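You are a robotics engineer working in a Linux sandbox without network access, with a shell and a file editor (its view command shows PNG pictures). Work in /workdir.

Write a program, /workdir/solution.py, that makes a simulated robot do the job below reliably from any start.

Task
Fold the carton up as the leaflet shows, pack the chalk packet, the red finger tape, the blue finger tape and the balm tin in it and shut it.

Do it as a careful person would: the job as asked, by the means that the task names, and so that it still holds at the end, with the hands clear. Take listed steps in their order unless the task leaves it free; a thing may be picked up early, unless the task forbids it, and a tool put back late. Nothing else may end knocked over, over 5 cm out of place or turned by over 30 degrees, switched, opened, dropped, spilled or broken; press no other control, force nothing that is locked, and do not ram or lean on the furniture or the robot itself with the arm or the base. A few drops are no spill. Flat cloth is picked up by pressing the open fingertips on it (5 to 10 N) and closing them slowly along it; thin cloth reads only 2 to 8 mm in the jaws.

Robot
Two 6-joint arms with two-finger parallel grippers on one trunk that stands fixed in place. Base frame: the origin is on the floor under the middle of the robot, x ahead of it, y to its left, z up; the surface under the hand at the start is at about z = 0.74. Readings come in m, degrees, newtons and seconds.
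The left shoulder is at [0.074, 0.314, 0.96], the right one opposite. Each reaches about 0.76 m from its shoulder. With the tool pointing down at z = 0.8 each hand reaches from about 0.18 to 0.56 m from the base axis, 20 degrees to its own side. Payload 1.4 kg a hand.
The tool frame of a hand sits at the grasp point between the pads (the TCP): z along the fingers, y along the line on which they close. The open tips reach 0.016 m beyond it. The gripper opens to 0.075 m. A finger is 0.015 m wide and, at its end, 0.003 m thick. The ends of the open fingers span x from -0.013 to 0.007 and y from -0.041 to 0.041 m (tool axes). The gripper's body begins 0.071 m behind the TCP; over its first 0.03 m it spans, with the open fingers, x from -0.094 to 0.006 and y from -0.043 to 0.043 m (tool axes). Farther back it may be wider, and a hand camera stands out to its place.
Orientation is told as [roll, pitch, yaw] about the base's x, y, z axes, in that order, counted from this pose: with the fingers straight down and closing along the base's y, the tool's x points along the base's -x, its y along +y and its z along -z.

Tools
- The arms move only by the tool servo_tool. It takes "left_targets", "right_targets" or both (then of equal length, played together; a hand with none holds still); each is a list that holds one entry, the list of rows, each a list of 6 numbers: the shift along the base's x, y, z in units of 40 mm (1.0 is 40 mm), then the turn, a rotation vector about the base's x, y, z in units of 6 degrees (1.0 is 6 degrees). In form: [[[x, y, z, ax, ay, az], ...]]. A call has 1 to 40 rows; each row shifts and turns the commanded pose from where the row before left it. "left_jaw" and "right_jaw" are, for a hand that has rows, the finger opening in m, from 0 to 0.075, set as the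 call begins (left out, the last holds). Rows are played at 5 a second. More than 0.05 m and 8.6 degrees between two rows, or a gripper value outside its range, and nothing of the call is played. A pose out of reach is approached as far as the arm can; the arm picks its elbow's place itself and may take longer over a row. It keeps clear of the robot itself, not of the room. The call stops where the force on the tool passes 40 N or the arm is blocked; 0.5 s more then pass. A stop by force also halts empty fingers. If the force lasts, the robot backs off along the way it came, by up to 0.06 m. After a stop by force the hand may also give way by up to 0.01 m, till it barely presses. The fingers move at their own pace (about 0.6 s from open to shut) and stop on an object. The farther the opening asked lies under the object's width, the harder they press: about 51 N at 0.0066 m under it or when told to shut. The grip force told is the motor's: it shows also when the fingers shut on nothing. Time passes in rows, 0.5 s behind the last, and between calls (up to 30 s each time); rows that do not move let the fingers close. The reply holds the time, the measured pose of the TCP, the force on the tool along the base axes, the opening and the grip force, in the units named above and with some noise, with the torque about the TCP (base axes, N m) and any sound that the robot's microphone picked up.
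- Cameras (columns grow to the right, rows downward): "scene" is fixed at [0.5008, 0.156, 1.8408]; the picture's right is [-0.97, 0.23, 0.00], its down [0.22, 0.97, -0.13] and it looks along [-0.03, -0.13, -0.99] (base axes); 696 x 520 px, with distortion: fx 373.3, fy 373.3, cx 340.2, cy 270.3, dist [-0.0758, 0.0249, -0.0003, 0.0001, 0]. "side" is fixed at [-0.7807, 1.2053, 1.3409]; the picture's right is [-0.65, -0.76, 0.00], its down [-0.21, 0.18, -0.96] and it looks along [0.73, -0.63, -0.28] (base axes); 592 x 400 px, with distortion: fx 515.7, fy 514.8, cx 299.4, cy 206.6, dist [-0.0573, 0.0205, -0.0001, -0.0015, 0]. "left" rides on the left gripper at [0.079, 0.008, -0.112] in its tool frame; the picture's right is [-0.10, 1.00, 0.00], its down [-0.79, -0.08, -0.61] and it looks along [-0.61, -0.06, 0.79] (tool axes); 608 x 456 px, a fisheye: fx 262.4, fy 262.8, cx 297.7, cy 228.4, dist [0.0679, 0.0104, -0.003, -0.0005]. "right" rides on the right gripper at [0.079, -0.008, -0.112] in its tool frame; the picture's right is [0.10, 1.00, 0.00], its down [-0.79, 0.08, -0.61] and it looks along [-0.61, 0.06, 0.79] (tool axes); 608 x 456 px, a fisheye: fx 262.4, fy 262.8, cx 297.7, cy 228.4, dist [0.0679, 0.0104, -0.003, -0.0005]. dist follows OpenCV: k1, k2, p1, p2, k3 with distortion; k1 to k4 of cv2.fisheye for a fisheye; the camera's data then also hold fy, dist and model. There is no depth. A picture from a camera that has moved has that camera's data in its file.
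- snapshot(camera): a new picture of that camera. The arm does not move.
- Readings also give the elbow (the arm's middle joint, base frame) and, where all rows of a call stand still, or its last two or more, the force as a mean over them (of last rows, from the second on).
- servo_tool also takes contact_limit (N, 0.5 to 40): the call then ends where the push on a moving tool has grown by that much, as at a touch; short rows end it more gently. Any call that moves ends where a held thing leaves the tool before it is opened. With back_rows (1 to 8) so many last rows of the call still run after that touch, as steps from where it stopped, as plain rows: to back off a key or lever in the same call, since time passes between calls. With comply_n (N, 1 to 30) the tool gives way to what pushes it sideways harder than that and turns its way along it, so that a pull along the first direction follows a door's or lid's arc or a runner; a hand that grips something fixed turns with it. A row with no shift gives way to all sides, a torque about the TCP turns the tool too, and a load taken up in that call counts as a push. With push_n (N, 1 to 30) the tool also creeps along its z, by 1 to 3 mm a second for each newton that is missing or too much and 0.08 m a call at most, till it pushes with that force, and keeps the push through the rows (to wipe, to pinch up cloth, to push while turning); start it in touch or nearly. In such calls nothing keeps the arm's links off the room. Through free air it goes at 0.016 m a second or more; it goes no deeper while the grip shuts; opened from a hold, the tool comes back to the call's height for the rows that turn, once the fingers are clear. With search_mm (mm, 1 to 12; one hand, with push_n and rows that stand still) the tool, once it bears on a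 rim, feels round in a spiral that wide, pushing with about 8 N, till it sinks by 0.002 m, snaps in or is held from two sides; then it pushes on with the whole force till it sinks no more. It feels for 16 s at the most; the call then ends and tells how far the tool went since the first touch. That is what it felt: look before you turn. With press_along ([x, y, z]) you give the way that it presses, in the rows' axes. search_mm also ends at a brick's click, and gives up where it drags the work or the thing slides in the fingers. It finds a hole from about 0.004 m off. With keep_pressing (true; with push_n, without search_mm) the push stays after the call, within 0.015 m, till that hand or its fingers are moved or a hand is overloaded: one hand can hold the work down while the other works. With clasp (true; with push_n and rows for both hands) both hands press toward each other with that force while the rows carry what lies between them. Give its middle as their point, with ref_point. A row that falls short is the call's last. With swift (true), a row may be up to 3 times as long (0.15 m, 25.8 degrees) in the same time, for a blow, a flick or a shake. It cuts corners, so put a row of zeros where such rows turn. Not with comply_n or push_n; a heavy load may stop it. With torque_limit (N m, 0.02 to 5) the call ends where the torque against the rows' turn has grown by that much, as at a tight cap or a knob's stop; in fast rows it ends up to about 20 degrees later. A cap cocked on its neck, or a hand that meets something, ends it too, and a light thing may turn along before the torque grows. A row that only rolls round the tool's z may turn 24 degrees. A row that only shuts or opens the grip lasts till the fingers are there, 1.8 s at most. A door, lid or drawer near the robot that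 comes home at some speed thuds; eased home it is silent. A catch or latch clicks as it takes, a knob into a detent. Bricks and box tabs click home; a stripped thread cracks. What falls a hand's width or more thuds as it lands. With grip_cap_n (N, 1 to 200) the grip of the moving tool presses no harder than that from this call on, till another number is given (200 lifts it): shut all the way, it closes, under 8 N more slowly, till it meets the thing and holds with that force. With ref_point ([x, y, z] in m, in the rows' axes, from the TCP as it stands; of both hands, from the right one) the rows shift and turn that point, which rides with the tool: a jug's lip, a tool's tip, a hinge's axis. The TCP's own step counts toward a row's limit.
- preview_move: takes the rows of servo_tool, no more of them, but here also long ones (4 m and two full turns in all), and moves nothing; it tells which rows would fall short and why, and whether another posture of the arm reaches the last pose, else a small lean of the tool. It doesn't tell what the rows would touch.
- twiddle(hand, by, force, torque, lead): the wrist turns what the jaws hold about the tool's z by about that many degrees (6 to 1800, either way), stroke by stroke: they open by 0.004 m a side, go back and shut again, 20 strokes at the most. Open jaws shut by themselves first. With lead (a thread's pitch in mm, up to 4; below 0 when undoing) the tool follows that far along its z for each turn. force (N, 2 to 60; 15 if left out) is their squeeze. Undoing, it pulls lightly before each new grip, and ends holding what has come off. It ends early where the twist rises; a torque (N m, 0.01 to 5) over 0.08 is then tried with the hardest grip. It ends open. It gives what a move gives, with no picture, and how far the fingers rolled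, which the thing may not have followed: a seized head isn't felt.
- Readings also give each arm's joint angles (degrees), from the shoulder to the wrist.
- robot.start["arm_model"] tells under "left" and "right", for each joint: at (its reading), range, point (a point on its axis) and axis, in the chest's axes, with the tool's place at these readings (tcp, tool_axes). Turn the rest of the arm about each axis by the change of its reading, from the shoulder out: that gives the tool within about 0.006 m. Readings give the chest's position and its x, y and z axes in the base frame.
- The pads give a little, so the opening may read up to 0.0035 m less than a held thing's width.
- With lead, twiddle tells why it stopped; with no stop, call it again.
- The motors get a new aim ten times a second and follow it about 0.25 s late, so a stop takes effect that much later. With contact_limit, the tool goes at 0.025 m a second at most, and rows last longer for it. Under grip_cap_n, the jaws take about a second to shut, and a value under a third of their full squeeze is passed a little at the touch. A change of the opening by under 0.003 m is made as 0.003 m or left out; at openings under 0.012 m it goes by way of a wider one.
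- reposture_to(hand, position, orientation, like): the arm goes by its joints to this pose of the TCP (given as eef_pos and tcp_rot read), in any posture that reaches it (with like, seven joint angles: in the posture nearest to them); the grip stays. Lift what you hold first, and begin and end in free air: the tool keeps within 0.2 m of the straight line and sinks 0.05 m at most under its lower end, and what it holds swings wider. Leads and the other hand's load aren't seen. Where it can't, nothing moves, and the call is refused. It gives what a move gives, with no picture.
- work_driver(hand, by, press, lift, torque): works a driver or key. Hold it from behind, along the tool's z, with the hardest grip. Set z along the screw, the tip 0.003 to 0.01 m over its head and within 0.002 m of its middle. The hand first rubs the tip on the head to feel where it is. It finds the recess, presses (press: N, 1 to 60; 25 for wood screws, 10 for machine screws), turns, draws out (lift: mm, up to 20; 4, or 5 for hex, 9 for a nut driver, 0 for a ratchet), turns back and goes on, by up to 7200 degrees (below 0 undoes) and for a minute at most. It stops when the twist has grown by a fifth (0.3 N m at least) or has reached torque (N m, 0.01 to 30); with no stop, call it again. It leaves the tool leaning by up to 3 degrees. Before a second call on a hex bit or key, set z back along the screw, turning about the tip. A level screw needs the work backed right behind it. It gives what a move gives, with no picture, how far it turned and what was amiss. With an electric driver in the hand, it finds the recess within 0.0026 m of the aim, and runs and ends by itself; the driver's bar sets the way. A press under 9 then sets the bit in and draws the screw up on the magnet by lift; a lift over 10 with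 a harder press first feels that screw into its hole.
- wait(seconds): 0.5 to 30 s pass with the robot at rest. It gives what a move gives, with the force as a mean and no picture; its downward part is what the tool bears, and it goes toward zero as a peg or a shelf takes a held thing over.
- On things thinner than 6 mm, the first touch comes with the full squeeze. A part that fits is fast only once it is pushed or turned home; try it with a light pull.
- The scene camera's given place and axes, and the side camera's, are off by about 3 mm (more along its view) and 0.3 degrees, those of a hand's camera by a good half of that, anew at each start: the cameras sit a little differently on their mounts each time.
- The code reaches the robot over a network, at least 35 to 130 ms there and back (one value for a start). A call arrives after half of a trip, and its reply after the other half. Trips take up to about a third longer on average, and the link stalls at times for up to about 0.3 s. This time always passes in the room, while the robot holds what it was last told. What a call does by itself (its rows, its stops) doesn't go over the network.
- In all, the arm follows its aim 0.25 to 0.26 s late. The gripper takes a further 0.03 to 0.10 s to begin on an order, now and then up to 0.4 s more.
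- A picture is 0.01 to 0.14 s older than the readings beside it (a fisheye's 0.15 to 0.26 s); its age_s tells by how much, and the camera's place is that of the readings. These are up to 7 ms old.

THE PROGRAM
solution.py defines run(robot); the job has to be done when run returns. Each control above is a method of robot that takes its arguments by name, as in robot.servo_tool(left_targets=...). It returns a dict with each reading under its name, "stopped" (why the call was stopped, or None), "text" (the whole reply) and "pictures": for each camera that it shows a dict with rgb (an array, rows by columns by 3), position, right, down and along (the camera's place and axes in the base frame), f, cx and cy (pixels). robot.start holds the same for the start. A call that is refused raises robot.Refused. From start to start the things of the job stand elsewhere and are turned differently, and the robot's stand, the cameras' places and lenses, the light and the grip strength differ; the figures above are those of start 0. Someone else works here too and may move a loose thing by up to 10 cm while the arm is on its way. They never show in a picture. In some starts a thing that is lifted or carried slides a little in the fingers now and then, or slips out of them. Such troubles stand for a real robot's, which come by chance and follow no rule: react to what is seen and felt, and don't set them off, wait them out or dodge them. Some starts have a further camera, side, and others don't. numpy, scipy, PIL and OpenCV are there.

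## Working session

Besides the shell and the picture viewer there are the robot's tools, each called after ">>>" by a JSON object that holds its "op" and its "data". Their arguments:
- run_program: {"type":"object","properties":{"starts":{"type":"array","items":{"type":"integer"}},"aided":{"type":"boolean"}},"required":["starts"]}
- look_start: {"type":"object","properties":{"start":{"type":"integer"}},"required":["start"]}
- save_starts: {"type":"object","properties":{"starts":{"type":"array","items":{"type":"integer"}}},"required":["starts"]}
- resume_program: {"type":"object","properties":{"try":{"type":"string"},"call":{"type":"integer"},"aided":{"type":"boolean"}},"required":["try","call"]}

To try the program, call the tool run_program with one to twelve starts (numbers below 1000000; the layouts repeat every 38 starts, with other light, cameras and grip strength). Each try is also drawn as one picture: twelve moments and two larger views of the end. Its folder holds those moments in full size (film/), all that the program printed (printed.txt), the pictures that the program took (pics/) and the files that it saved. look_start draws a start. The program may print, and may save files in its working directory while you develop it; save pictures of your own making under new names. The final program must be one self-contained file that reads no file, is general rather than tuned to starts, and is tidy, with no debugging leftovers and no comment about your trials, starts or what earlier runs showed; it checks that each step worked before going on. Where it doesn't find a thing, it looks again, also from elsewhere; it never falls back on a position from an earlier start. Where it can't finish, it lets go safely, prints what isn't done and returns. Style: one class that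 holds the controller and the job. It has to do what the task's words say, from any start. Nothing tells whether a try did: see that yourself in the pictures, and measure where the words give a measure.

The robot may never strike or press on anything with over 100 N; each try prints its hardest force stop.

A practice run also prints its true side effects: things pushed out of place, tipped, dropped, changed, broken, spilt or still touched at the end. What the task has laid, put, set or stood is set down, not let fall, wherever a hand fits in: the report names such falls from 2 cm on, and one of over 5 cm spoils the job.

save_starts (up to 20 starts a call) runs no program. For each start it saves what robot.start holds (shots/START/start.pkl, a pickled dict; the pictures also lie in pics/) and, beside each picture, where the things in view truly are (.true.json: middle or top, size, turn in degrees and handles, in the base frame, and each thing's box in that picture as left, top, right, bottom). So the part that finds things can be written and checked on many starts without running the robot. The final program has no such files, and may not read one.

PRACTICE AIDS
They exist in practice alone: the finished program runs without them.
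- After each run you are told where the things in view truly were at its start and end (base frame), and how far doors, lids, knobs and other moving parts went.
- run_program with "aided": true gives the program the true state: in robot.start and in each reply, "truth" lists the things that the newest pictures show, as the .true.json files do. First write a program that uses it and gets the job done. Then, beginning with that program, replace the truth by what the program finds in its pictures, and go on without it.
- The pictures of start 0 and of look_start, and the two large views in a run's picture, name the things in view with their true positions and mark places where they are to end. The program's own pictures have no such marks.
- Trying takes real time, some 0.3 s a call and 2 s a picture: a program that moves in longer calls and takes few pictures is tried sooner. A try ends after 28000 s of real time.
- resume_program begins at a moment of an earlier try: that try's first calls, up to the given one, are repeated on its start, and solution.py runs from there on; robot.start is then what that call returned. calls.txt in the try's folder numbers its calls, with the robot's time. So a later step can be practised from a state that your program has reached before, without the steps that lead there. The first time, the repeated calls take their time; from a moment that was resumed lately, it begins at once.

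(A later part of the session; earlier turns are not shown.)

View /workdir/runs/157_start325/film.png

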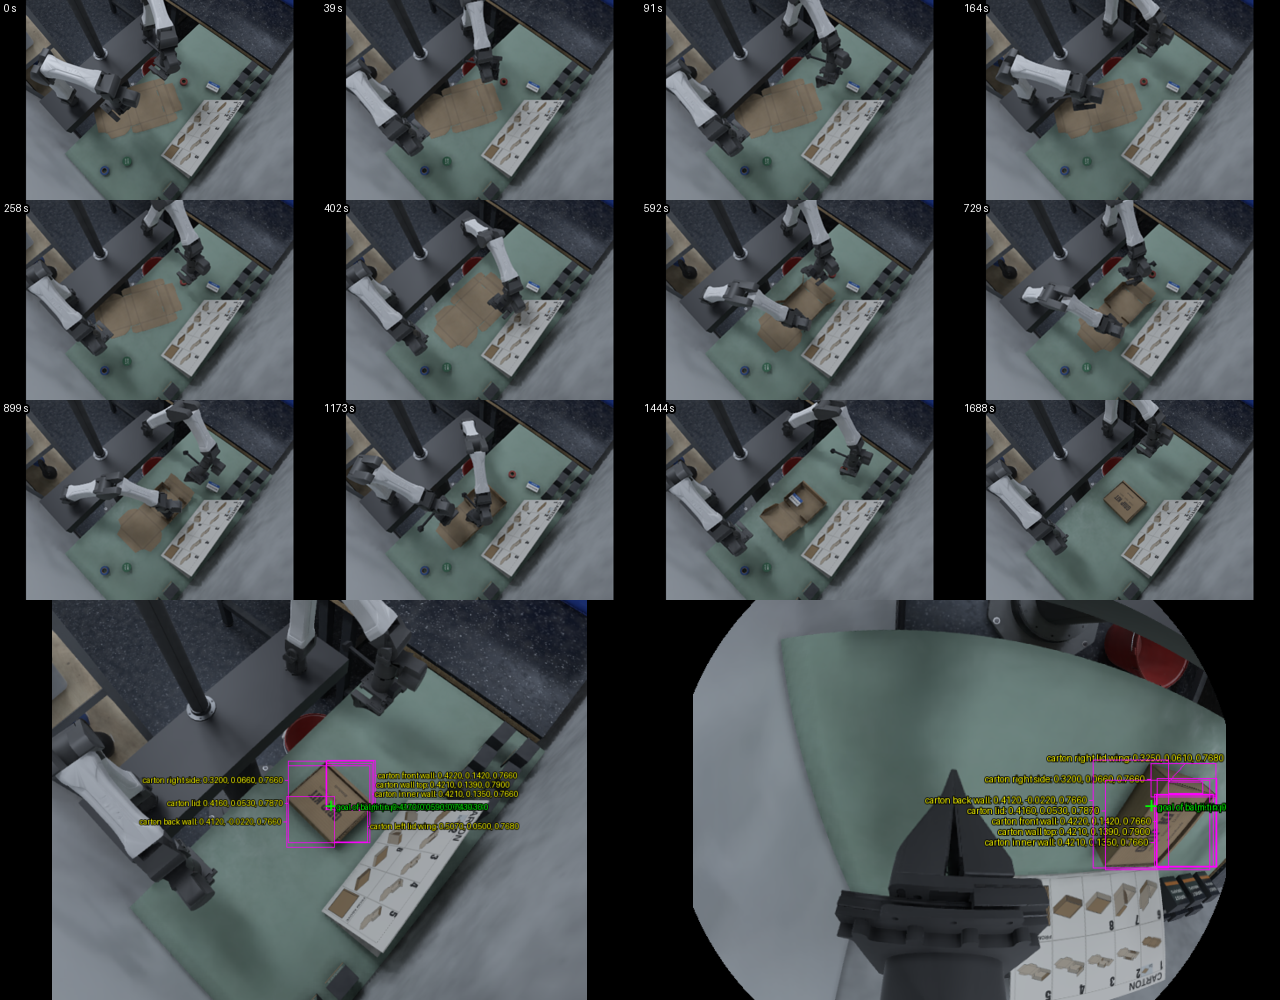

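View /workdir/runs/157_start326/film.png

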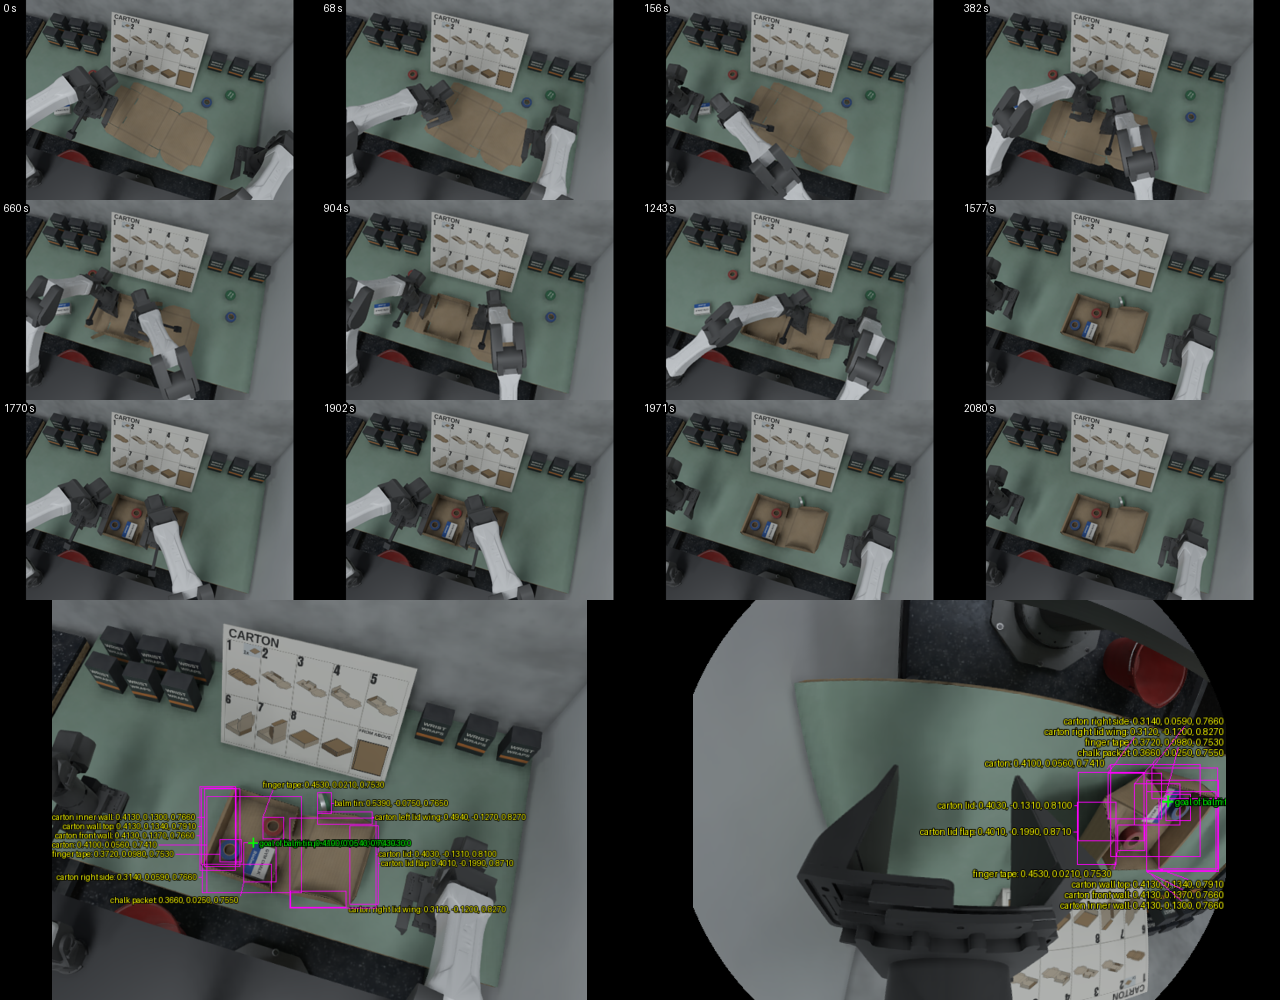

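```bash
cd /workdir && cat src/g_pack.py
```

```text
    # ------------------------------------------------------------------ the things

    def in_the_way(self, name, point):
        """Whether the item, at this point, would be under the blank on its route, or under a hand that reaches far."""
        room = ITEMS[name].radius + 0.045
        for place in self.route:
            x, y = (about(UP, -place[2]) @ np.r_[point[:2] - place[:2], 0])[:2]
            if np.hypot(max(0, abs(x) - 0.135), max(0, y - 0.31, -0.17 - y)) < room:
                return True
        return any(np.linalg.norm((place + 0.17 * self.homeward(ITEMS[other].hand, place) - point)[:2]) < room
                   for other, place in self.items.items() if other != name and self.distance(other) > 0.64)

    def make_room(self):
        """Set aside the things that lie where the carton is to be slid and folded, and slide it there."""
        self.route = [self.place + np.r_[self.first_bench[:2] - self.place[:2], wrap(self.bench[2] - self.place[2])] * part
                      for part in np.linspace(0.2, 1, 5)] + [self.bench]
        for name in sorted(ITEMS, key=self.distance):
            self.clear_away(name)
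        self.bring(self.first_bench[0])
        self.route = [self.bench]

    def clear_away(self, name):
        def look():
            self.search(name)
            if self.in_the_way(name, self.items[name]):
                self.close_look(name)

        self.persist(f"the {name} cannot be moved out of the way", look,
                     lambda: not self.in_the_way(name, self.items[name]), lambda _: self.set_aside(name), 5)

    def distance(self, name):
        """How far the item lies from its arm's foot."""
        return np.linalg.norm(self.items.get(name, TABLE_MIDDLE)[:2] - self.arms[ITEMS[name].hand].points[0, :2])

    def search(self, name):
        """Look for an item whose place is not known with the scene camera, and failing that with the hands' cameras."""
        if name not in self.items:
            self.find_items(self.overview(), [name])
        for (hand, side), y, x in product(HANDS.items(), (0.34, 0.18), (0.3, 0.47)):
            if name not in self.items:
                self.withdraw(self.other(hand))
                self.travel(hand, Way(np.array([x, side * y, TABLE + 0.17]), slant(-X, 20)), JAW)
                self.find_items([self.view(hand)], [name])
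        if name not in self.items:
            raise Fault(f"the {name} is nowhere to be seen")

    def grasps(self, name, lean, skews):
        """The ways of taking the item, with this lean, that keep the hand off the other things."""
        item, place = ITEMS[name], self.items[name]
        homeward = self.homeward(item.hand, place)
        if item.round:
            cameras = [about(UP, angle) @ homeward for angle in (0, 30, -30, 60, -60, 90, -90)]
        else:
            lengthwise = about(UP, place[2]) @ X
            cameras = [about(UP, skew) @ lengthwise * sign for skew in skews for sign in (1, -1)]
            cameras = [camera for camera in cameras if camera @ homeward > -0.3]
        point = np.r_[place[:2], TABLE + 0.006]
        stretch = ramp(lean, 44, 54)       # at full stretch the fingertips take the item short of its middle
        ways = [Way(point + stretch * (camera * item.radius * 0.48 + UP * 0.006), slant(camera, lean)) for camera in cameras]
        return [way for way in ways if self.spares(name, way)]

    def spares(self, name, way):
        """Whether the low parts of the hand stay clear of the other items."""
        low = hull(way)[hull(way)[:, 2] < TABLE + 0.045, :2]
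        return all(np.linalg.norm(low - place[:2], axis=1).min() > ITEMS[other].radius + 0.012
                   for other, place in self.items.items() if other != name)

    def reachable(self, hand, way):
        return not self.hindrance(hand, [raised(way, TABLE + 0.055), way], elbow=28)

    def close_look(self, name):
        """Find the item anew from just over it; someone may have moved it."""
        hand = ITEMS[name].hand
        self.withdraw(self.other(hand))
        for _ in range(3):
            self.search(name)
            place = self.items[name]
            cameras = [about(UP, angle) @ self.homeward(hand, place) for angle in (0, 50, -50, 90, -90)]
            over = (Way(np.r_[place[:2], TABLE + 0.09] + camera * short, slant(camera, lean)) for camera in cameras
                    for lean, short in ((10, 0), (0, -0.03), (25, 0.01), (35, 0.04), (45, 0.08), (45, 0.16)))
            self.travel(hand, self.choose(hand, ([way] for way in over))[0], JAW)
            seen = self.find_item(self.view(hand), name, place, 0.13, 0.002)[1]
            if seen is None:
                del self.items[name]
                continue
            self.items[name] = seen
            self.stock &= ~self.covered()
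            if np.linalg.norm((seen - place)[:2]) < 0.04:
                return
        raise Fault(f"the {name} is not to be seen from close by")

    def carry(self, name, take, put, headroom=0):
        """Take the item at one point of a path and set it down at another, or else back where it was.

        The headroom keeps an item that hangs low in the fingers from grazing what it is carried over.
        """
        hand = ITEMS[name].hand

        def held():
            return 0.04 < self.width(hand) < 0.058

        def set_down(way, extra):
            self.rise(hand, TABLE + 0.03)
            for step in self.lifted(hand, way, self.clearance(self.aim(hand).at, way.at) + extra), way:
                if held():
                    self.travel(hand, step)
            if held():
                self.items[name] = np.r_[way.at[:2], np.degrees(np.arctan2(way.turn[1, 1], way.turn[0, 1])) + 90]
            self.grip(hand, self.width(hand) + 0.011 if held() else JAW, cap=200, rows=4)
            self.rise(hand, TABLE + 0.07)

        self.travel(hand, take, JAW)
        if self.place_of(hand)[2] > take.at[2] + 0.005:       # an outstretched arm sticks on its way down
            self.move({hand: take._replace(force=-3 * UP)})
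            if self.place_of(hand)[2] > take.at[2] + 0.009:
                raise Fault(f"a finger has come down on the {name}")
        self.grip(hand, 0, cap=14, rows=7)
        for way, extra in (put, headroom), (put, 0), (take, 0), (take, 0):
            try:
                return set_down(way, extra)
            except Fault as fault:
                print("Trying again:", fault)
                for each in self.lost:
                    self.take_over(each)
        raise Fault(f"the {name} cannot be set down")

    def free_spots(self, name):
        """Places on the bare table, in easy reach and out of the way, nearest to the item first."""
        hand = ITEMS[name].hand
        bare = shrunk(self.ground, 19)
        spots = TABLE_GRID[::3, ::3][bare[::3, ::3]]
        reach = np.linalg.norm((spots - self.arms[hand].points[0])[:, :2], axis=1)
        spots = spots[(reach < 0.53) & (spots[:, 0] > 0.33) & (spots[:, 1] > self.wall + 0.08)]
        for other, place in self.items.items():
            if other != name:
                spots = spots[np.linalg.norm(spots[:, :2] - place[:2], axis=1) > ITEMS[other].radius + 0.075]
        spots = spots[np.argsort(np.linalg.norm(spots[:, :2] - self.items[name][:2], axis=1))]
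        return [spot for spot in spots
                if not any(self.in_the_way(name, spot + 0.012 * way) for way in (X, Y, -X, -Y))][:40:4]

    def set_aside(self, name):
        """Move the item to a free spot, from where it is easily taken."""
        hand, spots = ITEMS[name].hand, self.free_spots(name)
        takes = ((way, lean) for skews, lean in product(([0], [12, -12], [24, -24]), (5, 20, 35, 44, 48, 51, 54))
                 for way in self.grasps(name, lean, skews) if self.reachable(hand, way))
        take = None
        for take, lean in takes:
            for spot in spots:
                put = Way(spot + (take.at[2] - TABLE - 0.001) * UP, slant(self.homeward(hand, spot), lean))
                if self.spares(name, put) and self.reachable(hand, put):
                    return self.carry(name, take, put)
        if take:
            raise Fault(f"the {name} cannot be set aside")
        self.draw_near(name)

    def draw_near(self, name):
        """Hook the shut fingers over the far edge of an item that cannot be taken where it lies, and pull it nearer."""
        def plan(length, tilt, sign):
            return [Way(hook + pull * part, slant(sign * np.cross(UP, homeward), 0, -homeward, tilt - 170 * part), opening=0)
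                    for part in np.linspace(0, length, 4)]

        def free(length):
            track = np.r_[place[:2], TABLE] + np.linspace(0, length, 8)[:, None] * pull
            return all(self.gap(other, track).min() > item.radius + 0.005 for other in set(self.items) - {name})

        item, place = ITEMS[name], self.items[name]
        homeward, axes = self.homeward(item.hand, place), about(UP, place[2]).T[:2]
        pull = homeward if item.round else max([*axes, *-axes], key=homeward.dot)
        depth = (item.solids[0][1][:, :2] @ axes @ pull).max()
        hook = np.r_[place[:2], TABLE + item.height - 0.008] - pull * (depth + 0.017)
        plans = product(filter(free, (0.17, 0.1, 0.05)), (35, 45, 50, 55, 59), (1, -1))
        start, *ways = self.choose(item.hand, (plan(*choice) for choice in plans), elbow=28)
        self.travel(item.hand, start, 0)
        self.move({item.hand: ways + [ways[-1]._replace(at=ways[-1].at - 0.01 * pull)]}, step=0.007)
        self.rise(item.hand, TABLE + 0.06)
        self.items[name] = place + np.r_[(ways[-1].at - start.at - 0.01 * pull)[:2], 0]

    def pack(self):
        for name in ITEMS:
            self.pack_item(name)

    def packed(self, name):
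        x, y = (about(UP, -self.place[2]) @ np.r_[self.items[name][:2] - self.place[:2], 0])[:2]
        return abs(x) < 0.08 and abs(y) < 0.065

    def gap(self, name, points):
        """How far the points lie from the item."""
        item, place = ITEMS[name], self.items[name]
        offsets = abs((points - np.r_[place[:2], TABLE]) @ about(UP, place[2]))[:, :2]
        if item.round:
            return np.linalg.norm(offsets, axis=1) - item.radius
        return np.linalg.norm((offsets - item.solids[0][1].max(0)[:2]).clip(0), axis=1)

    def slot(self, name):
        """The item's own place in the carton, or the nearest one where it and the fingers have room."""
        grid = np.array([ITEMS[name].slot, *product(np.linspace(-0.052, 0.052, 27), np.linspace(-0.04, 0.04, 21))])
        spots = self.at(0, 0) - grid @ [self.robotward, self.near * self.lidward]
        cost = np.linalg.norm(grid - grid[0], axis=1)
        for other in filter(self.packed, set(self.items) - {name}):
            for along, room in (0, 0.031), (0.031, 0.01), (-0.031, 0.01):
                cost += 30 * (room - self.gap(other, spots + along * self.robotward)).clip(0)
        return spots[cost.argmin()]

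    def pack_item(self, name):
        item, hand = ITEMS[name], ITEMS[name].hand

        def look():
            self.withdraw(self.other(hand))
            self.look_in(hand)
            seen = self.find_item(self.inside, name, self.slot(name), 0.03, 0.001)[1]
            if seen is None:
                self.close_look(name)
            else:
                self.items[name] = seen

        def act(_):
            for lean, swerve in product((8, 17, 26, 32, 38), (0, 25) if item.round else (0,)):
                camera = self.outward(hand) * cos(swerve) + self.robotward * sin(swerve) if item.round else self.robotward
                put = Way(self.slot(name) + (0.005 + CARD) * UP, slant(camera, lean))
                take = next((way for way in self.grasps(name, lean, [0]) if self.reachable(hand, way)), None)
                if take and self.reachable(hand, put):
                    return self.carry(name, take, put, 0.025)
            self.set_aside(name)

        self.persist(f"the {name} does not get into the carton", look, lambda: self.packed(name), act, 8)

    def look_in(self, hand):
        turn = slant(self.robotward, 5, -self.outward(hand), 15)
        self.inside = self.peer(hand, Way(self.at(0, 0, 0.12) + self.outward(hand) * 0.01 - self.robotward * 0.02, turn), {})
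```

```bash
cd /workdir && cat mv.sh go.sh lg.sh mk.sh; cat sub.py | head -30; ls runs/157_start325/pics | tail -12; ls runs/157_start326/film; grep -n "grip_cap_n" runs/157_start326/calls.txt | cut -c1-200 | tail -12
```

```text
#!/bin/bash
# mv.sh FROM TO [run [start]]
cd /workdir; R=$(printf %03d ${3:-$((10#$(ls runs|tail -1|cut -c1-3)))})
awk -v a=$1 -v b=$2 '$1>=a&&$1<=b' runs/${R}_start${4:-*}/moves.txt | sed -E 's/\. +/ /g; s/\.\]/]/g; s/\[ +/[/g; s/ +\]/]/g; s/ +/ /g; s/-0([] ])/0\1/g; s/\b0\.([0-9])/.\1/g'
#!/bin/bash
# go.sh FIRST LAST [RUN CALL [START]]   (FIRST/LAST may be -)
cd /workdir; F=$([ "$1" = - ] && echo None || echo "'$1'"); L=$([ "$2" = - ] && echo None || echo "'$2'")
cat x_extra.py > e1.py 2>/dev/null
echo "def run(robot): dev(robot,$([ -n "$3" ] && echo "($3,$4,'${5:-*}')" || echo None),$F,$L)" >> e1.py
python3 build.py e1.py
#!/bin/bash
# lg.sh nLines [run [start]]   (G=pattern filters)
cd /workdir; R=$(printf %03d ${2:-$((10#$(ls runs|tail -1|cut -c1-3)))})
for D in runs/${R}_start${3:-*}; do echo $D
sed -E 's/\. +/ /g; s/\.\]/]/g; s/\[ +/[/g; s/ +\]/]/g; s/ +/ /g; s/array//g; s/\b0\.([0-9])/.\1/g' $D/log.txt | grep -E "${G:-.}" | cut -c1-${W:-230} | tail -n $1; done
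export OMP_NUM_THREADS=1 OPENBLAS_NUM_THREADS=1; python3 mock.py $@ | grep -v "^Trying" | sed -E 's/make_room://g; s/the //g; s/FAULT //g; s/\((cha|red|blu|bal) (5|8|17|20|26|35|44)\) ?//g; s/ [0-9]+s / /' | sed -E "s/[a-z_]+:table -0.00[34] ?//g" | grep -vE "^[0-9]+: $" | cut -c1-${W:-230}
def sub(f,a,b,n=1):
    f='/workdir/src/'+f if not f.startswith('/') else f
    s=open(f).read(); assert s.count(a)>=1,(f,a); assert n==0 or s.count(a)==1,('many',a); open(f,'w').write(s.replace(a,b))
def between(f,a,b,new):
    f='/workdir/src/'+f if not f.startswith('/') else f
    s=open(f).read(); i=s.index(a); j=s.index(b,i+1) if b else len(s); open(f,'w').write(s[:i]+new+s[j:])
878_left.json
878_left.png
896_left.json
896_left.png
901_left.json
901_left.png
930_left.json
930_left.png
954_left.json
954_left.png
998_left.json
998_left.png
00_0s.png
01_68s.png
02_156s.png
03_382s.png
04_660s.png
05_904s.png
06_1243s.png
07_1577s.png
08_1770s.png
09_1902s.png
10_1971s.png
11_2080s.png
```

```bash
cd /workdir && cat src/a_head.py; grep -n "ITEMS" -n src/a_shape.py | head; wc -l src/*.py
```

```text
"""Folds a flat mailer carton, packs four small things into it and shuts it."""
import re
from collections import namedtuple
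from itertools import product
from types import SimpleNamespace

import cv2
import numpy as np
from scipy.optimize import least_squares
from scipy.spatial import KDTree
from scipy.spatial.transform import Rotation

HANDS = {"left": 1, "right": -1}       # and the sign of y on their side
X, Y, UP = np.eye(3)
DEGREE = np.pi / 180
TABLE = 0.74
TABLE_MIDDLE = np.array([0.5, 0.05])   # of the part that is searched
TABLE_GRID = np.stack(np.meshgrid(np.arange(0.1, 1, 0.005), np.arange(-0.75, 0.75, 0.005), TABLE,
                                  indexing="ij"), -1)[:, :, 0]
STOCK_HEIGHT = 0.104                   # of the boxes that stand at the back of the table
HOME = np.array([0.29, 0.34, 0.88])    # where the left hand waits; the right one opposite
TIP = np.array([0, 0, 0.016])          # the fingertips, in the tool frame
JAW = 0.075                            # the widest opening
DOWN = np.diag([-1.0, 1.0, -1.0])      # the tool's axes at roll = pitch = yaw = 0

# The arms: which of the told joints move, and how these give way.
JOINTS = [0, 1, 3, 4, 5, 6]
STIFFNESS = np.array([80.0, 80, 80, 10, 10, 10])               # N m / rad
FRICTION = np.radians([0.33, 1.15, 0.95, 0.9, 0.75, 0.62])       # lag behind the command
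FLEX = np.radians([0.12, 0.08, 0.15, 0.55, 0.55, 0.55])        # unread bend per N m
TRUE_POSTURE = np.radians([0, 35, 85, 60, 90, 0])              # where the read TCP is right, whatever the joints' zeros
STRAIGHT_ELBOW = np.radians(18)                                # the arm shakes when it is straighter
GRIPPER_CORNERS = np.array([[-0.044, 0.075, -0.09], [-0.044, -0.075, -0.09], [0.1, 0, -0.12]])
BODY = np.array([[-0.094, 0.043, -0.071], [-0.094, 0, -0.071], [-0.044, 0.062, -0.09], [0.1, 0.018, -0.12], [-0.044, 0.04, -0.24]])
CHEST_FRONT, CHEST_MARGIN = 0.15, 0.01
LINK_MASS = np.array([1.3, 1.0, 0.45, 0.4, 0.7])
# Likely size of an arm's errors: joint zeros, sag, shift and tilt against the scene camera, link lengths, camera mount.
ARM_ERROR = np.r_[np.radians([0.8, 0.8, 0.8, 3, 2, 3]), np.radians([0.1, 0.2, 0.5, 0.5]), [0.007, 0.007, 0.004],
                  np.radians([0.4] * 2), [0.006] * 2, [0.0015] * 3]

SIGHTS = 24                            # views from which these are learnt
UNEXPLAINED = np.repeat([0.0008, 0.2 * DEGREE], 3)             # what is left of them in a view
FAIR_FIT = 0.43                        # the least share of the carton's rims that a view must bear out

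# A point of a path: the tool's `spot` is `at` a place, the tool has the axes `turn`
# and pushes there with `force`. Its fingers are at most `opening` apart.
Way = namedtuple("Way", "at turn force spot opening", defaults=(np.zeros(3), TIP, JAW))


class Fault(Exception):
    """A step did not go as planned."""


class Stopped(Fault):
    """The robot has stopped a move."""


class OutOfReach(Fault):
    """The work would have to lie farther ahead by `shift`, or nearer if that is negative."""

    def __init__(self, hand, shift):
        super().__init__(f"the work is too {'near' if shift > 0 else 'far'} for the {hand} hand")
        self.shift = shift


def sin(degrees):
    return np.sin(np.radians(degrees))


def cos(degrees):
    return np.cos(np.radians(degrees))


def unit(vector):
    return np.asarray(vector, float) / np.linalg.norm(vector)


def wrap(degrees):
    return (degrees + 180) % 360 - 180


def spin(vector):
    """The rotation matrix of a rotation vector."""
    return Rotation.from_rotvec(vector).as_matrix()


def about(axis, degrees):
    return spin(unit(axis) * np.radians(degrees))


def between(a, b):
    """The rotation vector that turns the axes a into the axes b."""
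    return Rotation.from_matrix(b @ a.T).as_rotvec()


def square(matrix):
    """The nearest rotation matrix."""
    u, _, v = np.linalg.svd(matrix)
    return u @ v


def slant(camera, lean=0, way=X, tilt=0):
    """Tool axes with the camera on a given side and the fingers down.

    The fingers then swing toward `way` by `tilt`, and away from the camera's side by `lean`.
    """
    z = unit(way * sin(tilt) - UP * cos(tilt))
    x = unit(camera - z * (z @ camera))
    return about(np.cross(UP, camera), lean) @ np.stack([x, np.cross(z, x), z], 1)


def finger(turn, side, opening):
    """In the tool frame, the tip of the finger that lies toward `side`."""
    return TIP + Y * np.sign(turn[:, 1] @ side) * opening / 2


def hull(way):
    """The outermost points of the hand."""
    half = np.vstack([np.linspace(TIP + Y * (way.opening / 2 + 0.0035), BODY[0], 8, endpoint=False), BODY])
    return way.at + (np.vstack([half, half * [1, -1, 1]]) - way.spot) @ way.turn.T


def raised(way, level):
    """The way, without its push, lifted till no part of the hand is under the level."""
    way = Way(way.at, way.turn, spot=way.spot)
    return way._replace(at=way.at + UP * max(0, level - hull(way)[:, 2].min()))


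def rising(out, angle):
    """The direction of card that lay along `out` and is folded up by the angle."""
    return out * cos(angle) + UP * sin(angle)

81:ITEMS = {
   132 src/a_head.py
   291 src/a_shape.py
    57 src/b_class.py
   279 src/c_arm.py
   232 src/d_see.py
   173 src/e_about.py
   435 src/f_fold.py
   229 src/g_pack.py
    85 src/h_shut.py
  1913 total
```

```bash
cd /workdir && sed -n 55,291p src/a_shape.py
```

```text
    """Points along both rims of every panel: rows of place, direction and the panel's number."""
    rows = []
    for number, panel in enumerate(panels.values()):
        for a, b in zip(np.array(panel.outline), np.roll(panel.outline, -1, 0)):
            count = int(np.linalg.norm(b - a) / spacing)
            rows += [[*(a + (b - a) * (k + 0.5) / count), z, *unit(b - a), 0, number]
                     for k in range(count) for z in (0, CARD)]
    return np.array(rows)


PANELS = blank()
PARTS = list(PANELS)
FACES = np.array([faces(panel.outline) for panel in PANELS.values()])
RIMS = rims(PANELS)


def disc(radius):
    return [(radius * cos(angle), radius * sin(angle)) for angle in range(0, 360, 20)]


def ring(colour):
    return [(colour, prism(disc(0.024), 0, 0.02)), ("ground", prism(disc(0.0135), 0.02, 0.02))]


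# The things to pack; a slot is given in the base frame's axes, from the middle of the carton.
Item = namedtuple("Item", "solids height radius round hand slot")
ITEMS = {
    "chalk packet": Item([("white", prism(strip(-0.025, 0.025, 0.0375), 0, 0.024)),
                          ("blue", prism(strip(-0.025, -0.008, 0.0375), 0.024, 0.024))],
                         0.024, 0.045, False, "left", (-0.041, -0.029)),
    "red finger tape": Item(ring("red"), 0.02, 0.024, True, "left", (0.043, -0.03)),
    "blue finger tape": Item(ring("blue"), 0.02, 0.024, True, "right", (-0.038, 0.033)),
    "balm tin": Item([("green", prism(disc(0.025), 0, 0.02))], 0.02, 0.025, True, "right", (0.038, 0.033))}


def hangs_on(part, other):
    return part == other or part is not None and hangs_on(PANELS[part].parent, other)


CARRIES = np.array([[hangs_on(part, other) for other in PARTS] for part in PARTS])


def panel_frames(place, folds):
    """The turns and shifts that take the panels from the flat blank to where they are."""
    turns, shifts = [about(UP, place[2])], [np.r_[place[:2], TABLE]]
    for part in PARTS[1:]:
        panel = PANELS[part]
        turn, shift = turns[PARTS.index(panel.parent)], shifts[PARTS.index(panel.parent)]
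        fold = about(np.cross(panel.outward, UP), folds[part])
        pivot = panel.outward * panel.crease + UP * CARD / 2
        turns.append(turn @ fold)
        shifts.append(shift + turn @ (pivot - fold @ pivot))
    return np.array(turns), np.array(shifts)


def card_solids(folds):
    """The carton as coloured solids, in its own frame."""
    turns, shifts = panel_frames(np.zeros(3), folds)
    return [("card", prism(panel.outline, 0, CARD) @ turn.T + shift - TABLE * UP)
            for panel, turn, shift in zip(PANELS.values(), turns, shifts)]


def first_hit(eye, targets, turns, shifts):
    """The number of the panel that the eye sees in the direction of each target, or -1."""
    normals = np.einsum("pij,pfj->pfi", turns, FACES[..., :3])
    gap = FACES[..., 3] + np.einsum("pfi,pi->pf", normals, shifts - eye)
    rate = (normals.reshape(-1, 3) @ (targets - eye).T).reshape(*gap.shape, -1)
    reach = gap[..., None] / np.where(rate == 0, 1e-12, rate)
    enter, leave = np.where(rate < 0, reach, 0).max(1), np.where(rate >= 0, reach, np.inf).min(1)
    enter[enter >= leave] = np.inf
    return np.where(np.isfinite(enter.min(0)), enter.argmin(0), -1)


def develop(picture):
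    """A view: the camera's data, and the logarithms of red over green, blue over green, and brightness."""
    light = np.log(cv2.GaussianBlur(picture["rgb"].astype(np.float32), (0, 0), 0.7) + 2)
    return SimpleNamespace(
        colour=np.dstack([light[..., 0] - light[..., 1], light[..., 2] - light[..., 1], light.mean(2)]),
        eye=np.array(picture["position"], float),
        axes=square(np.array([picture[way] for way in ("right", "down", "along")]).T),
        focal=np.array([picture["f"], picture.get("fy", picture["f"])]), centre=np.array([picture["cx"], picture["cy"]]),
        dist=picture.get("dist", [0] * 5), fisheye=picture.get("model") == "fisheye")


def table_colour(view):
    """Whatever a camera's cast, the table is the greenest surface ahead of the robot."""
    colours = read(view, project(view, TABLE_GRID[45:90, 60:260])).reshape(3, -1).T
    colours = colours[colours[:, 2] > np.percentile(colours[:, 2], 90) - 1.2]
    green = -colours[:, :2].sum(1)
    return np.median(colours[green >= np.percentile(green, 85)], 0)


def project(view, points):
    """Pixels of points in the base frame."""
    x, y, z = np.moveaxis((points - view.eye) @ view.axes, -1, 0)
    k = view.dist
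    if view.fisheye:
        radius = np.hypot(x, y) + 1e-12
        angle = np.arctan2(radius, z)
        scale = angle * np.polyval([*k[::-1], 1], np.minimum(angle, 1.5) ** 2) / radius
        flat = x * scale, y * scale
    else:
        x, y = np.clip([x, y] / np.maximum(z, 1e-3), -2, 2)
        r2 = x * x + y * y
        scale = np.polyval([k[4], k[1], k[0], 1], r2)
        flat = (x * scale + 2 * k[2] * x * y + k[3] * (r2 + 2 * x * x),
                y * scale + 2 * k[3] * x * y + k[2] * (r2 + 2 * y * y))
    return np.stack(flat, -1) * view.focal + view.centre


def read(view, pixels):
    """Redness, blueness and brightness, against the table's, at a 2-D array of pixels."""
    return np.moveaxis(cv2.remap(view.colour, pixels.astype(np.float32), None, cv2.INTER_LINEAR,
                                 borderValue=(0, 0, -9)), -1, 0)


def ramp(value, zero, one):
    return np.clip((value - zero) / (one - zero), 0, 1)


def warmth(colour):
    """0 on the table, 1 on card."""
    return (colour[0] - colour[1]) / 0.39


def likeness(colour, kind):
    """How much, from 0 to 1, colours look like a kind of surface."""
    red, blue, bright = colour
    if kind == "ground":
        return np.maximum(likeness(colour, "table"), likeness(colour, "card"))
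    if kind == "black":
        return ramp(bright + 0.25 * likeness(colour, "table"), -0.25, -0.45) * (bright > -5)
    return ramp(bright, -1.7, -1.4) * {
        "table": lambda: ramp(abs(red), 0.11, 0.07) * ramp(abs(blue), 0.11, 0.07),
        "card": lambda: ramp(warmth(colour), 0.45, 0.7) * ramp(blue + 0.15 * red, 0.05, 0.01),
        "white": lambda: ramp(abs(red - 0.16), 0.1, 0.06) * ramp(blue, 0, 0.04) * ramp(bright, -0.7, -0.45),
        "blue": lambda: ramp(blue - red, 0.17, 0.33),
        "red": lambda: ramp(red, 0.3, 0.5) * ramp(blue + 0.15 * red, 0.01, 0.05),
        "green": lambda: ramp(red, -0.1, -0.2) * ramp(blue, -0.02, -0.07),
    }[kind]()


def chart(views, kind):
    """Where on the table's grid any of the views shows a kind of surface."""
    return np.max([cv2.blur(likeness(read(view, project(view, TABLE_GRID)), kind), (3, 3)) for view in views], 0) > 0.6


def grown(mask, cells):
    return cv2.dilate(mask.astype(np.uint8), np.ones((cells, cells))) > 0


def shrunk(mask, cells):
    return ~grown(~mask, cells)


def patches(mask, width, depth):
    """Those connected patches of a mask on the table's grid that hold a block of this size, in cells."""
    mask = mask.astype(np.uint8)
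    labels = cv2.connectedComponents(mask)[1]
    return np.isin(labels, labels[cv2.erode(mask, np.ones((depth, width)), borderValue=0) > 0])


def match(view, solids, around, centre, span, headings, cell, height=0.0):
    """Where on the table, within span of centre, the view best shows coloured convex solids.

    The solids are (kind, corners), later ones hiding earlier ones, and stand on the kind `around`.
    Returns the score, from 0 to 1, and the place (x, y, heading).
    """
    level = TABLE + height
    middle = np.r_[centre[:2], level]
    shadows = []
    for heading in headings:
        corners = [np.r_[centre[:2], TABLE] + solid @ about(UP, heading).T - view.eye for _, solid in solids]
        shadows.append([(view.eye + part / np.maximum(part[:, 2:] / (level - view.eye[2]), 0.1) - middle)[:, :2] / cell
                        for part in corners])
    band = max(2, round(0.008 / cell))
    half = np.ceil(np.abs(np.vstack(sum(shadows, []))).max(0).clip(0, 0.4 / cell)).astype(int) + band + 1
    room = np.ceil(np.ones(2) * span / cell).astype(int)
    grid = np.stack(np.meshgrid(*[np.arange(-n, n + 1) * cell for n in half + room], 0), -1)[:, :, 0]
    colour = read(view, project(view, middle + grid))
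    kinds = list(dict.fromkeys([around] + [kind for kind, _ in solids]))
    maps = [likeness(colour, kind).astype(np.float32) for kind in kinds]
    best = 0, np.r_[centre[:2], headings[0]]
    for heading, shadow in zip(headings, shadows):
        labels = np.zeros(2 * half[::-1] + 1, np.uint8)
        for (kind, _), outline in zip(solids, shadow):
            hull = cv2.convexHull(np.round((outline + half) * 16).astype(np.int32))
            cv2.fillConvexPoly(labels, hull, kinds.index(kind), shift=4)
        near = cv2.dilate(labels, np.ones((2 * band + 1,) * 2)) > 0
        masks = [((labels == number) & near).astype(np.float32) for number in range(len(kinds))]
        score = np.prod([cv2.matchTemplate(seen, mask / max(1, mask.sum()), cv2.TM_CCORR).clip(0)
                         for seen, mask in zip(maps, masks)], 0) ** (1 / len(kinds))
        _, top, _, where = cv2.minMaxLoc(score)
        if top > best[0]:
            best = top, np.r_[centre[:2] + (where - room) * cell, heading]
    return best


def seek_rims(view, turns, shifts, reach, parts=PARTS):
    """Find the picture's edges within `reach` pixels of those rims of the parts that should show."""
    rims = RIMS[np.isin(RIMS[:, 6], [PARTS.index(part) for part in parts])]
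    owner = rims[:, 6].astype(int)
    points = np.einsum("nij,nj->ni", turns[owner], rims[:, :3]) + shifts[owner]
    along = np.einsum("nij,nj->ni", turns[owner], rims[:, 3:6])
    across = np.cross(points - view.eye, along)
    across /= np.linalg.norm(across, axis=1)[:, None] + 1e-12
    hits = np.array([first_hit(view.eye, points + across * step, turns, shifts) for step in (-3e-4, 3e-4)])
    # Card that faces up is brighter than card that stands; against the table its colour tells.
    facing = turns[:, 2, 2] * np.sign(((view.eye - shifts) * turns[:, :, 2]).sum(1))
    shade, outer = np.diff(np.maximum(facing, 0)[hits], axis=0)[0], (hits < 0).any(0)
    sign = np.where(outer, np.sign(hits[1] - hits[0]), np.sign(shade))
    keep = (hits == owner).any(0) & (outer | (abs(shade) > 0.4))
    if not keep.any():
        return None
    owner, points, along, outer = owner[keep], points[keep], along[keep], outer[keep]
    across = (across * sign[:, None])[keep]
    pixels = project(view, points)
    normal, tangent = ((project(view, points + 1e-4 * way) - pixels) * 1e4 for way in (across, along))
    scale, length = np.linalg.norm(normal, axis=1), np.linalg.norm(tangent, axis=1) + 1e-9
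    steps = np.arange(-reach - 3, reach + 3.1, 0.5)
    line = pixels[:, None] + steps[:, None] * (normal / scale[:, None])[:, None]
    colour = np.mean([read(view, line + k * (tangent / length[:, None])[:, None]) for k in (-1.5, 0, 1.5)], 0)
    card, table = likeness(colour, "card"), likeness(colour, "table")
    behind = view.eye[0] + (points - view.eye)[:, 0] * (view.eye[2] - TABLE) / (view.eye - points)[:, 2]
    on_table = (view.bare[0] < behind) & (behind < view.bare[1])
    beyond = np.where(on_table[:, None], table, ramp(warmth(colour), 0.55, 0.35))
    signal = np.where(outer[:, None], warmth(colour) / 0.5, colour[2] / 0.2)
    slope = signal[:, 9:-3] - signal[:, 3:-9]
    strength = slope * card[:, 12:] * np.where(outer[:, None], beyond, card)[:, :-12]
    rows, best = np.arange(len(points)), strength.argmax(1)
    before, top, after = (slope[rows, np.clip(best + k, 0, slope.shape[1] - 1)] for k in (-1, 0, 1))
    fine = np.clip(0.5 * (after - before) / np.maximum(2 * top - before - after, 1e-6), -1, 1)
    return SimpleNamespace(
        owner=owner, points=points, across=across, scale=scale, pixels=pixels,
        offset=steps[6:-6][best] + fine / 2, found=ramp(strength[rows, best], 0.3, 0.9),
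        clear=np.minimum(np.maximum(card, beyond)[:, 0], np.maximum(card, table)[:, -1]),
        weight=np.minimum(1, length / scale * 1.3))
```

```bash
cd /workdir && cat src/d_see.py; tail -3 runs/157_start326/calls.txt | cut -c1-300
```

```text
    # ------------------------------------------------------------------ seeing

    def view(self, camera):
        """A new picture, with its colours taken against the table's and the camera's true place."""
        self.call("wait", seconds=0.5)
        view = develop(self.call("snapshot", camera=camera)["pictures"][camera])
        view.colour -= self.table_colour[camera]
        table = view.colour[(abs(view.colour) < [0.06, 0.06, 0.8]).all(2)]
        view.colour -= np.median(table, 0) if len(table) > 3000 else 0
        view.bare = self.edge + 0.012, self.foot - 0.005
        if camera in HANDS:
            self.arms[camera].droop += 0.12 * np.clip(self.load(camera) / STIFFNESS, -DEGREE, DEGREE)
            read_tcp, read_turn = self.chain(camera, self.joints(camera))[:2]
            tcp, turn = self.pose(camera)
            view.mount = read_turn.T @ (view.eye - read_tcp), read_turn.T @ view.axes
            view.eye, view.axes = tcp + turn @ (view.mount[0] + self.arms[camera].error[17:]), turn @ view.mount[1]
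        return view

    def fit(self, view, place, folds, doubt, reaches, parts=PARTS):
        """Shift the camera, the carton and its folds till the rims of the parts lie on the picture's edges.

        `doubt` tells how far each may be off: the camera's place and axes, the carton's place and
        heading, the folds that are neither flat nor locked. Returns the new place and folds, and the share of the rims that fit.
        """
        sigma = np.repeat(doubt * np.array([1, DEGREE, 1, DEGREE, DEGREE]), [3, 3, 2, 1, len(PARTS)])
        sigma[9:] *= [folds[part] != 0 and part not in self.locked for part in PARTS]
        moved = np.zeros(len(sigma))
        for reach in reaches:
            turns, shifts = panel_frames(place, folds)
            seen = seek_rims(view, turns, shifts, reach, parts)
            if seen is None:
                return place, folds, 0
            axes = np.einsum("pij,pj->pi", turns, [np.cross(panel.outward, UP) for panel in PANELS.values()])
            pivots = shifts + np.einsum("pij,pj->pi", turns, [
                panel.outward * panel.crease + UP * CARD / 2 for panel in PANELS.values()])
            swing = (np.cross(seen.points[:, None] - pivots, seen.across[:, None]) * axes).sum(2)
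            jacobian = seen.scale[:, None] * sigma * np.c_[
                -seen.across, -np.cross(seen.points - view.eye, seen.across), seen.across[:, :2],
                np.cross(seen.points - shifts[0], seen.across)[:, 2], swing * CARRIES[seen.owner]]
            step, trust = np.zeros(len(sigma)), seen.found * seen.weight
            for spread in reach / 2, reach / 3, reach / 5, reach / 5:
                weight = trust / (1 + ((seen.offset - jacobian @ step) / spread) ** 2) ** 2 / 2
                covariance = np.linalg.inv(jacobian.T @ (jacobian * weight[:, None]) + np.eye(len(sigma)))
                step = covariance @ (jacobian.T @ (weight * seen.offset) - moved)
            agree = trust @ (abs(seen.offset - jacobian @ step) < 1.2)
            moved, step = moved + step, step * sigma
            view.eye, view.axes = view.eye + step[:3], spin(step[3:6]) @ view.axes
            view.doubt = (covariance * np.outer(sigma, sigma))[:6, :6]
            place = place + step[6:9] / [1, 1, DEGREE]
            folds = {part: folds[part] + change / DEGREE for part, change in zip(PARTS, step[9:])}
        return place, folds, agree / max(110, seen.weight @ np.maximum(seen.clear, seen.found))

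    def find_folds(self, view, place, folds, spans, parts):
        """The folds, within their spans, at which the parts' rims agree best with the picture."""
        def score(trial):
            seen = seek_rims(view, *panel_frames(place, trial), coarse, parts)
            change = 0.02 * sum(abs(trial[part] - folds[part]) for part in spans)
            if seen is None:
                return -change
            weight = seen.weight * ramp(taken.query(seen.pixels)[0], 2, 6)      # another part's edge tells nothing
            return weight @ (seen.found * (1 - (seen.offset / (coarse + 1)) ** 2) - 0.4) - change

        others = seek_rims(view, *panel_frames(place, folds), 2, [part for part in PARTS if part not in parts])
        taken, coarse = KDTree(others.pixels if others else np.zeros((1, 2))), 2.0 * len(spans)
        grid = product(*(np.arange(low, high + 1, coarse) for low, high in spans.values()))
        return max(({**folds, **dict(zip(spans, angles))} for angles in grid), key=score)

    def note(self, view, unsure):
        """Take the carton's place and folds from a hand's view; `unsure` gives spans for folds that have changed."""
        def carried(roots):
            return [part for part in PARTS if any(hangs_on(part, root) for root in roots)]

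        def sought(place, folds):
            view.eye, view.axes = camera
            place, folds, _ = self.fit(view, place, folds, [0.001, 0.2, 0.015, 4, 2], (16, 10, 6, 3), sure)
            for number, spans in enumerate(searches):
                later = carried([part for others in searches[number + 1:] for part in others])
                folds = self.find_folds(view, place, folds, spans, [part for part in carried(spans) if part not in later])
            view.eye, view.axes = camera
            place, folds, share = self.fit(view, place, folds, [0.001, 0.2, 0.005, 1, 4], (6, 4, 3, 2))
            return share - 0.08 * (np.linalg.norm((place - self.place)[:2]) > 0.04), place, folds, view.eye, view.axes

        # Two folds in a row are sought together; otherwise each by itself, from the base outward.
        searches = [unsure] if len(unsure) == 2 else [{part: span} for part, span in unsure.items()]
        sure = [part for part in PARTS if part not in carried(unsure)]
        guesses = [self.folds] + [{**self.folds, **{part: np.interp(share, [0, 1], span) for part, span in unsure.items()}}
                                  for share in (0.25, 0.45, 0.65) if unsure]
        camera, headings = (view.eye, view.axes), self.place[2] + np.arange(-36, 37, 3)
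        best = sought(self.place, self.folds)
        for guess in guesses:
            if best[0] < FAIR_FIT + 0.14:
                view.eye, view.axes = camera
                place = match(view, card_solids(guess), "table", self.place, 0.14, headings, 0.004)[1]
                best = max(best, sought(place, guess), key=lambda entry: entry[0])
        self.misses = self.misses + 1 if best[0] < FAIR_FIT else 0
        if self.misses:
            self.place, self.folds = self.find_carton(self.overview(), guesses, headings)
            raise Fault("the carton does not look as expected")
        _, self.place, self.folds, view.eye, view.axes = best

    def overview(self):
        """Two views of the scene camera; the arms hide different parts of the table in them."""
        views = []
        for aside in 0.13, HOME[1]:
            for hand in HANDS:
                self.rise(hand, TABLE + 0.19)
            self.move({hand: Way(np.r_[HOME[0], aside * side, TABLE + 0.19], DOWN) for hand, side in HANDS.items()},
                      step=0.03, degrees=7)
            views.append(self.view("scene"))
        return views

    def find_carton(self, views, guesses, headings):
        """The carton's place in the scene camera's views, and the best of the guesses of its folds."""
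        found = [(*match(view, card_solids(folds), "table", TABLE_MIDDLE, (0.25, 0.35), headings, 0.008), view, folds)
                 for view in views for folds in guesses]
        score, place, view, folds = max(found, key=lambda entry: entry[0])
        if score < 0.5:
            raise Fault("the carton is not to be seen")
        return self.fit(view, place, folds, [0, 0, 0.02, 5, 5], (6, 3, 2))[0], folds

    def find_item(self, view, name, centre, span, cell):
        """The item's place, if the view shows it within the span of the centre."""
        item = ITEMS[name]
        score, place = match(view, item.solids, "ground", centre, span,
                             [0] if item.round else np.arange(0, 360, 10), cell, item.height)
        if score > 0.6:
            return match(view, item.solids, "ground", place, 3 * cell,
                         place[2] + ([0] if item.round else np.arange(-8, 9, 2)), cell / 2, item.height)
        return 0, None

    def find_items(self, views, names):
        for name in names:
            score, place = max((self.find_item(view, name, TABLE_MIDDLE, (0.36, 0.62), 0.003) for view in views),
                               key=lambda entry: entry[0])
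            if score > 0.65:
                self.items[name] = place

    def covered(self):
        """Where on the table's grid the items lie."""
        cells = np.zeros(TABLE_GRID.shape[:2], bool)
        for name, place in self.items.items():
            cells |= np.linalg.norm(TABLE_GRID[..., :2] - place[:2], axis=2) < ITEMS[name].radius + 0.012
        return cells

    def survey(self):
        """Find the blank, the things, the table's near edge, the wall on the right, the leaflet and the stock."""
        views = self.overview()
        self.place = self.find_carton(views, [self.folds], np.arange(0, 360, 4))[0]
        self.find_items(views, ITEMS)
        table, card, white = (chart(views, kind) for kind in ("table", "card", "white"))
        self.ground = patches(grown(table | card | self.covered(), 3), 19, 19)
        x, y = TABLE_GRID[..., 0], TABLE_GRID[..., 1]
        table = patches(table & self.ground, 7, 7)
        self.edge = np.percentile(np.where(table, x, 1).min(0)[abs(y[0]) < 0.55], 12) - 0.005
        self.wall = np.percentile(np.where(table, y, 0).min(1)[abs(x[:, 0] - self.edge - 0.22) < 0.2], 15) - 0.005
        paper = white & ~self.ground & (x > self.place[0] + 0.14) & (abs(y) < 0.33)
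        paper = patches(shrunk(grown(paper, 7), 7), 40, 5)
        black = np.array([chart([view], "black") for view in views])
        hidden = np.array([chart([view], "white") for view in views]) & ~paper       # by an arm
        black = (black | hidden).all(0) & black.any(0) & ~self.covered()
        self.stock = grown(shrunk(grown(black & (x > self.edge + 0.35) & (y > self.wall + 0.03), 5), 11), 13)
        self.leaflet = TABLE_GRID[paper]
        ahead = self.leaflet[:, 0]
        self.foot = np.percentile(ahead[ahead < ahead.min() + 0.04], 5) if len(ahead) else np.inf

    def plan_work(self):
        """Choose where the carton is folded, with its lid to the nearer side, and which hand takes which end."""
        lid_left = cos(self.place[2]) > 0
        self.front, self.back = ("right", "left") if lid_left else ("left", "right")
        self.near = -1 if lid_left else 1       # the side of the carton's own x that faces the robot
        y = max(-0.055, self.wall + 0.44) if lid_left else max(0.055, self.wall + 0.535)
        self.bench = np.array([max(np.clip(self.foot - 0.145, 0.395, 0.41), self.edge + 0.07), y, 0 if lid_left else 180])
        self.first_bench = np.r_[max(np.clip(self.foot - 0.165, 0.35, 0.385), self.edge + 0.04), self.bench[1:]]

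    def viewpoint(self, hand, spread, high):
        """A pose, drawn at random, from which the hand sees the blank: all of it from high up, or as at work."""
        side, homeward = HANDS[hand], self.homeward(hand, self.at(0, 0.07))
        for _ in range(100):
            x, y, z, roll, lean, tilt = spread.uniform([-0.1, -0.08, 0.06, -25, 0, -25], [0.11, 0.22, 0.13, 115, 30, 45])
            point, camera = np.r_[self.bench[:2] + [x, side * y], TABLE], about(UP, -side * roll) @ -X
            if high:
                camera = about(UP, roll - 45) @ homeward
                point, z, lean, tilt = self.at(0, 0.07) + camera * (0.1 + x) + homeward * y / 2, 0.2, lean / 2, tilt / 2
            way = raised(Way(point, slant(camera, lean, side * np.cross(UP, camera), tilt)), TABLE + z)
            if self.clear_of_room(way._replace(at=way.at + 0.03 * X)) and not self.hindrance(hand, [way], 50):
                return way
        raise Fault(f"the {hand} hand cannot get over the blank")

    def calibrate(self, hand, spread):
        """Learn how the arm is off its told model, from its camera's views of the flat blank."""
        def misfit(error):
            rows = []
            for q, view, weight in sights:
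                tcp, turn = self.true_pose(hand, q, error * ARM_ERROR)
                eye = tcp + turn @ (view.mount[0] + (error * ARM_ERROR)[17:])
                rows.append(weight @ np.r_[eye - view.eye, between(view.axes, turn @ view.mount[1])])
            return np.r_[np.ravel(rows), error]

        arm, sights = self.arms[hand], []
        arm.error = np.zeros(len(ARM_ERROR))
        for _ in range(2 * SIGHTS):
            high = len(sights) < 5
            self.move({hand: self.viewpoint(hand, spread, high)}, step=0.025, degrees=7)
            view = self.view(hand)
            if high:
                seen = match(view, card_solids(self.folds), "table", self.place, 0.08,
                             self.place[2] + np.arange(-12, 13, 2), 0.004)[1]
                twist = about(UP, self.place[2] - seen[2])
                view.eye, view.axes = np.r_[self.place[:2], 0] + twist @ (view.eye - np.r_[seen[:2], 0]), twist @ view.axes
            if self.fit(view, self.place, self.folds, [0.015, 4, 0, 0, 0], (20, 14, 10, 6, 3, 2))[2] < FAIR_FIT:
                continue
            weight = np.linalg.inv(np.linalg.cholesky(view.doubt + np.diag(UNEXPLAINED ** 2)))
            sights.append((self.joints(hand) - FLEX * self.load(hand), view, weight))
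            if len(sights) in (2, 5, 9, 15, SIGHTS):
                result = least_squares(misfit, arm.error / ARM_ERROR, loss="soft_l1", f_scale=1.5, max_nfev=20)
                arm.error = result.x * ARM_ERROR
            if len(sights) == SIGHTS:
                return np.median(abs(result.fun)) < 1.5
        return False

    def get_bearings(self):
        def learn(attempt):
            self.survey()
            self.plan_work()
            for hand in list(unlearnt):
                if self.calibrate(hand, np.random.default_rng(attempt)):
                    unlearnt.remove(hand)
                self.withdraw(hand)
                self.ground |= chart([self.view(hand)], "table")

        unlearnt = list(HANDS)
        self.persist("the cameras do not agree on where the carton is", lambda: None, lambda: not unlearnt, learn, 3)
2025 2078.0 s servo_tool
2026 2078.1 s preview_move
2027 2080.0 s servo_tool
```

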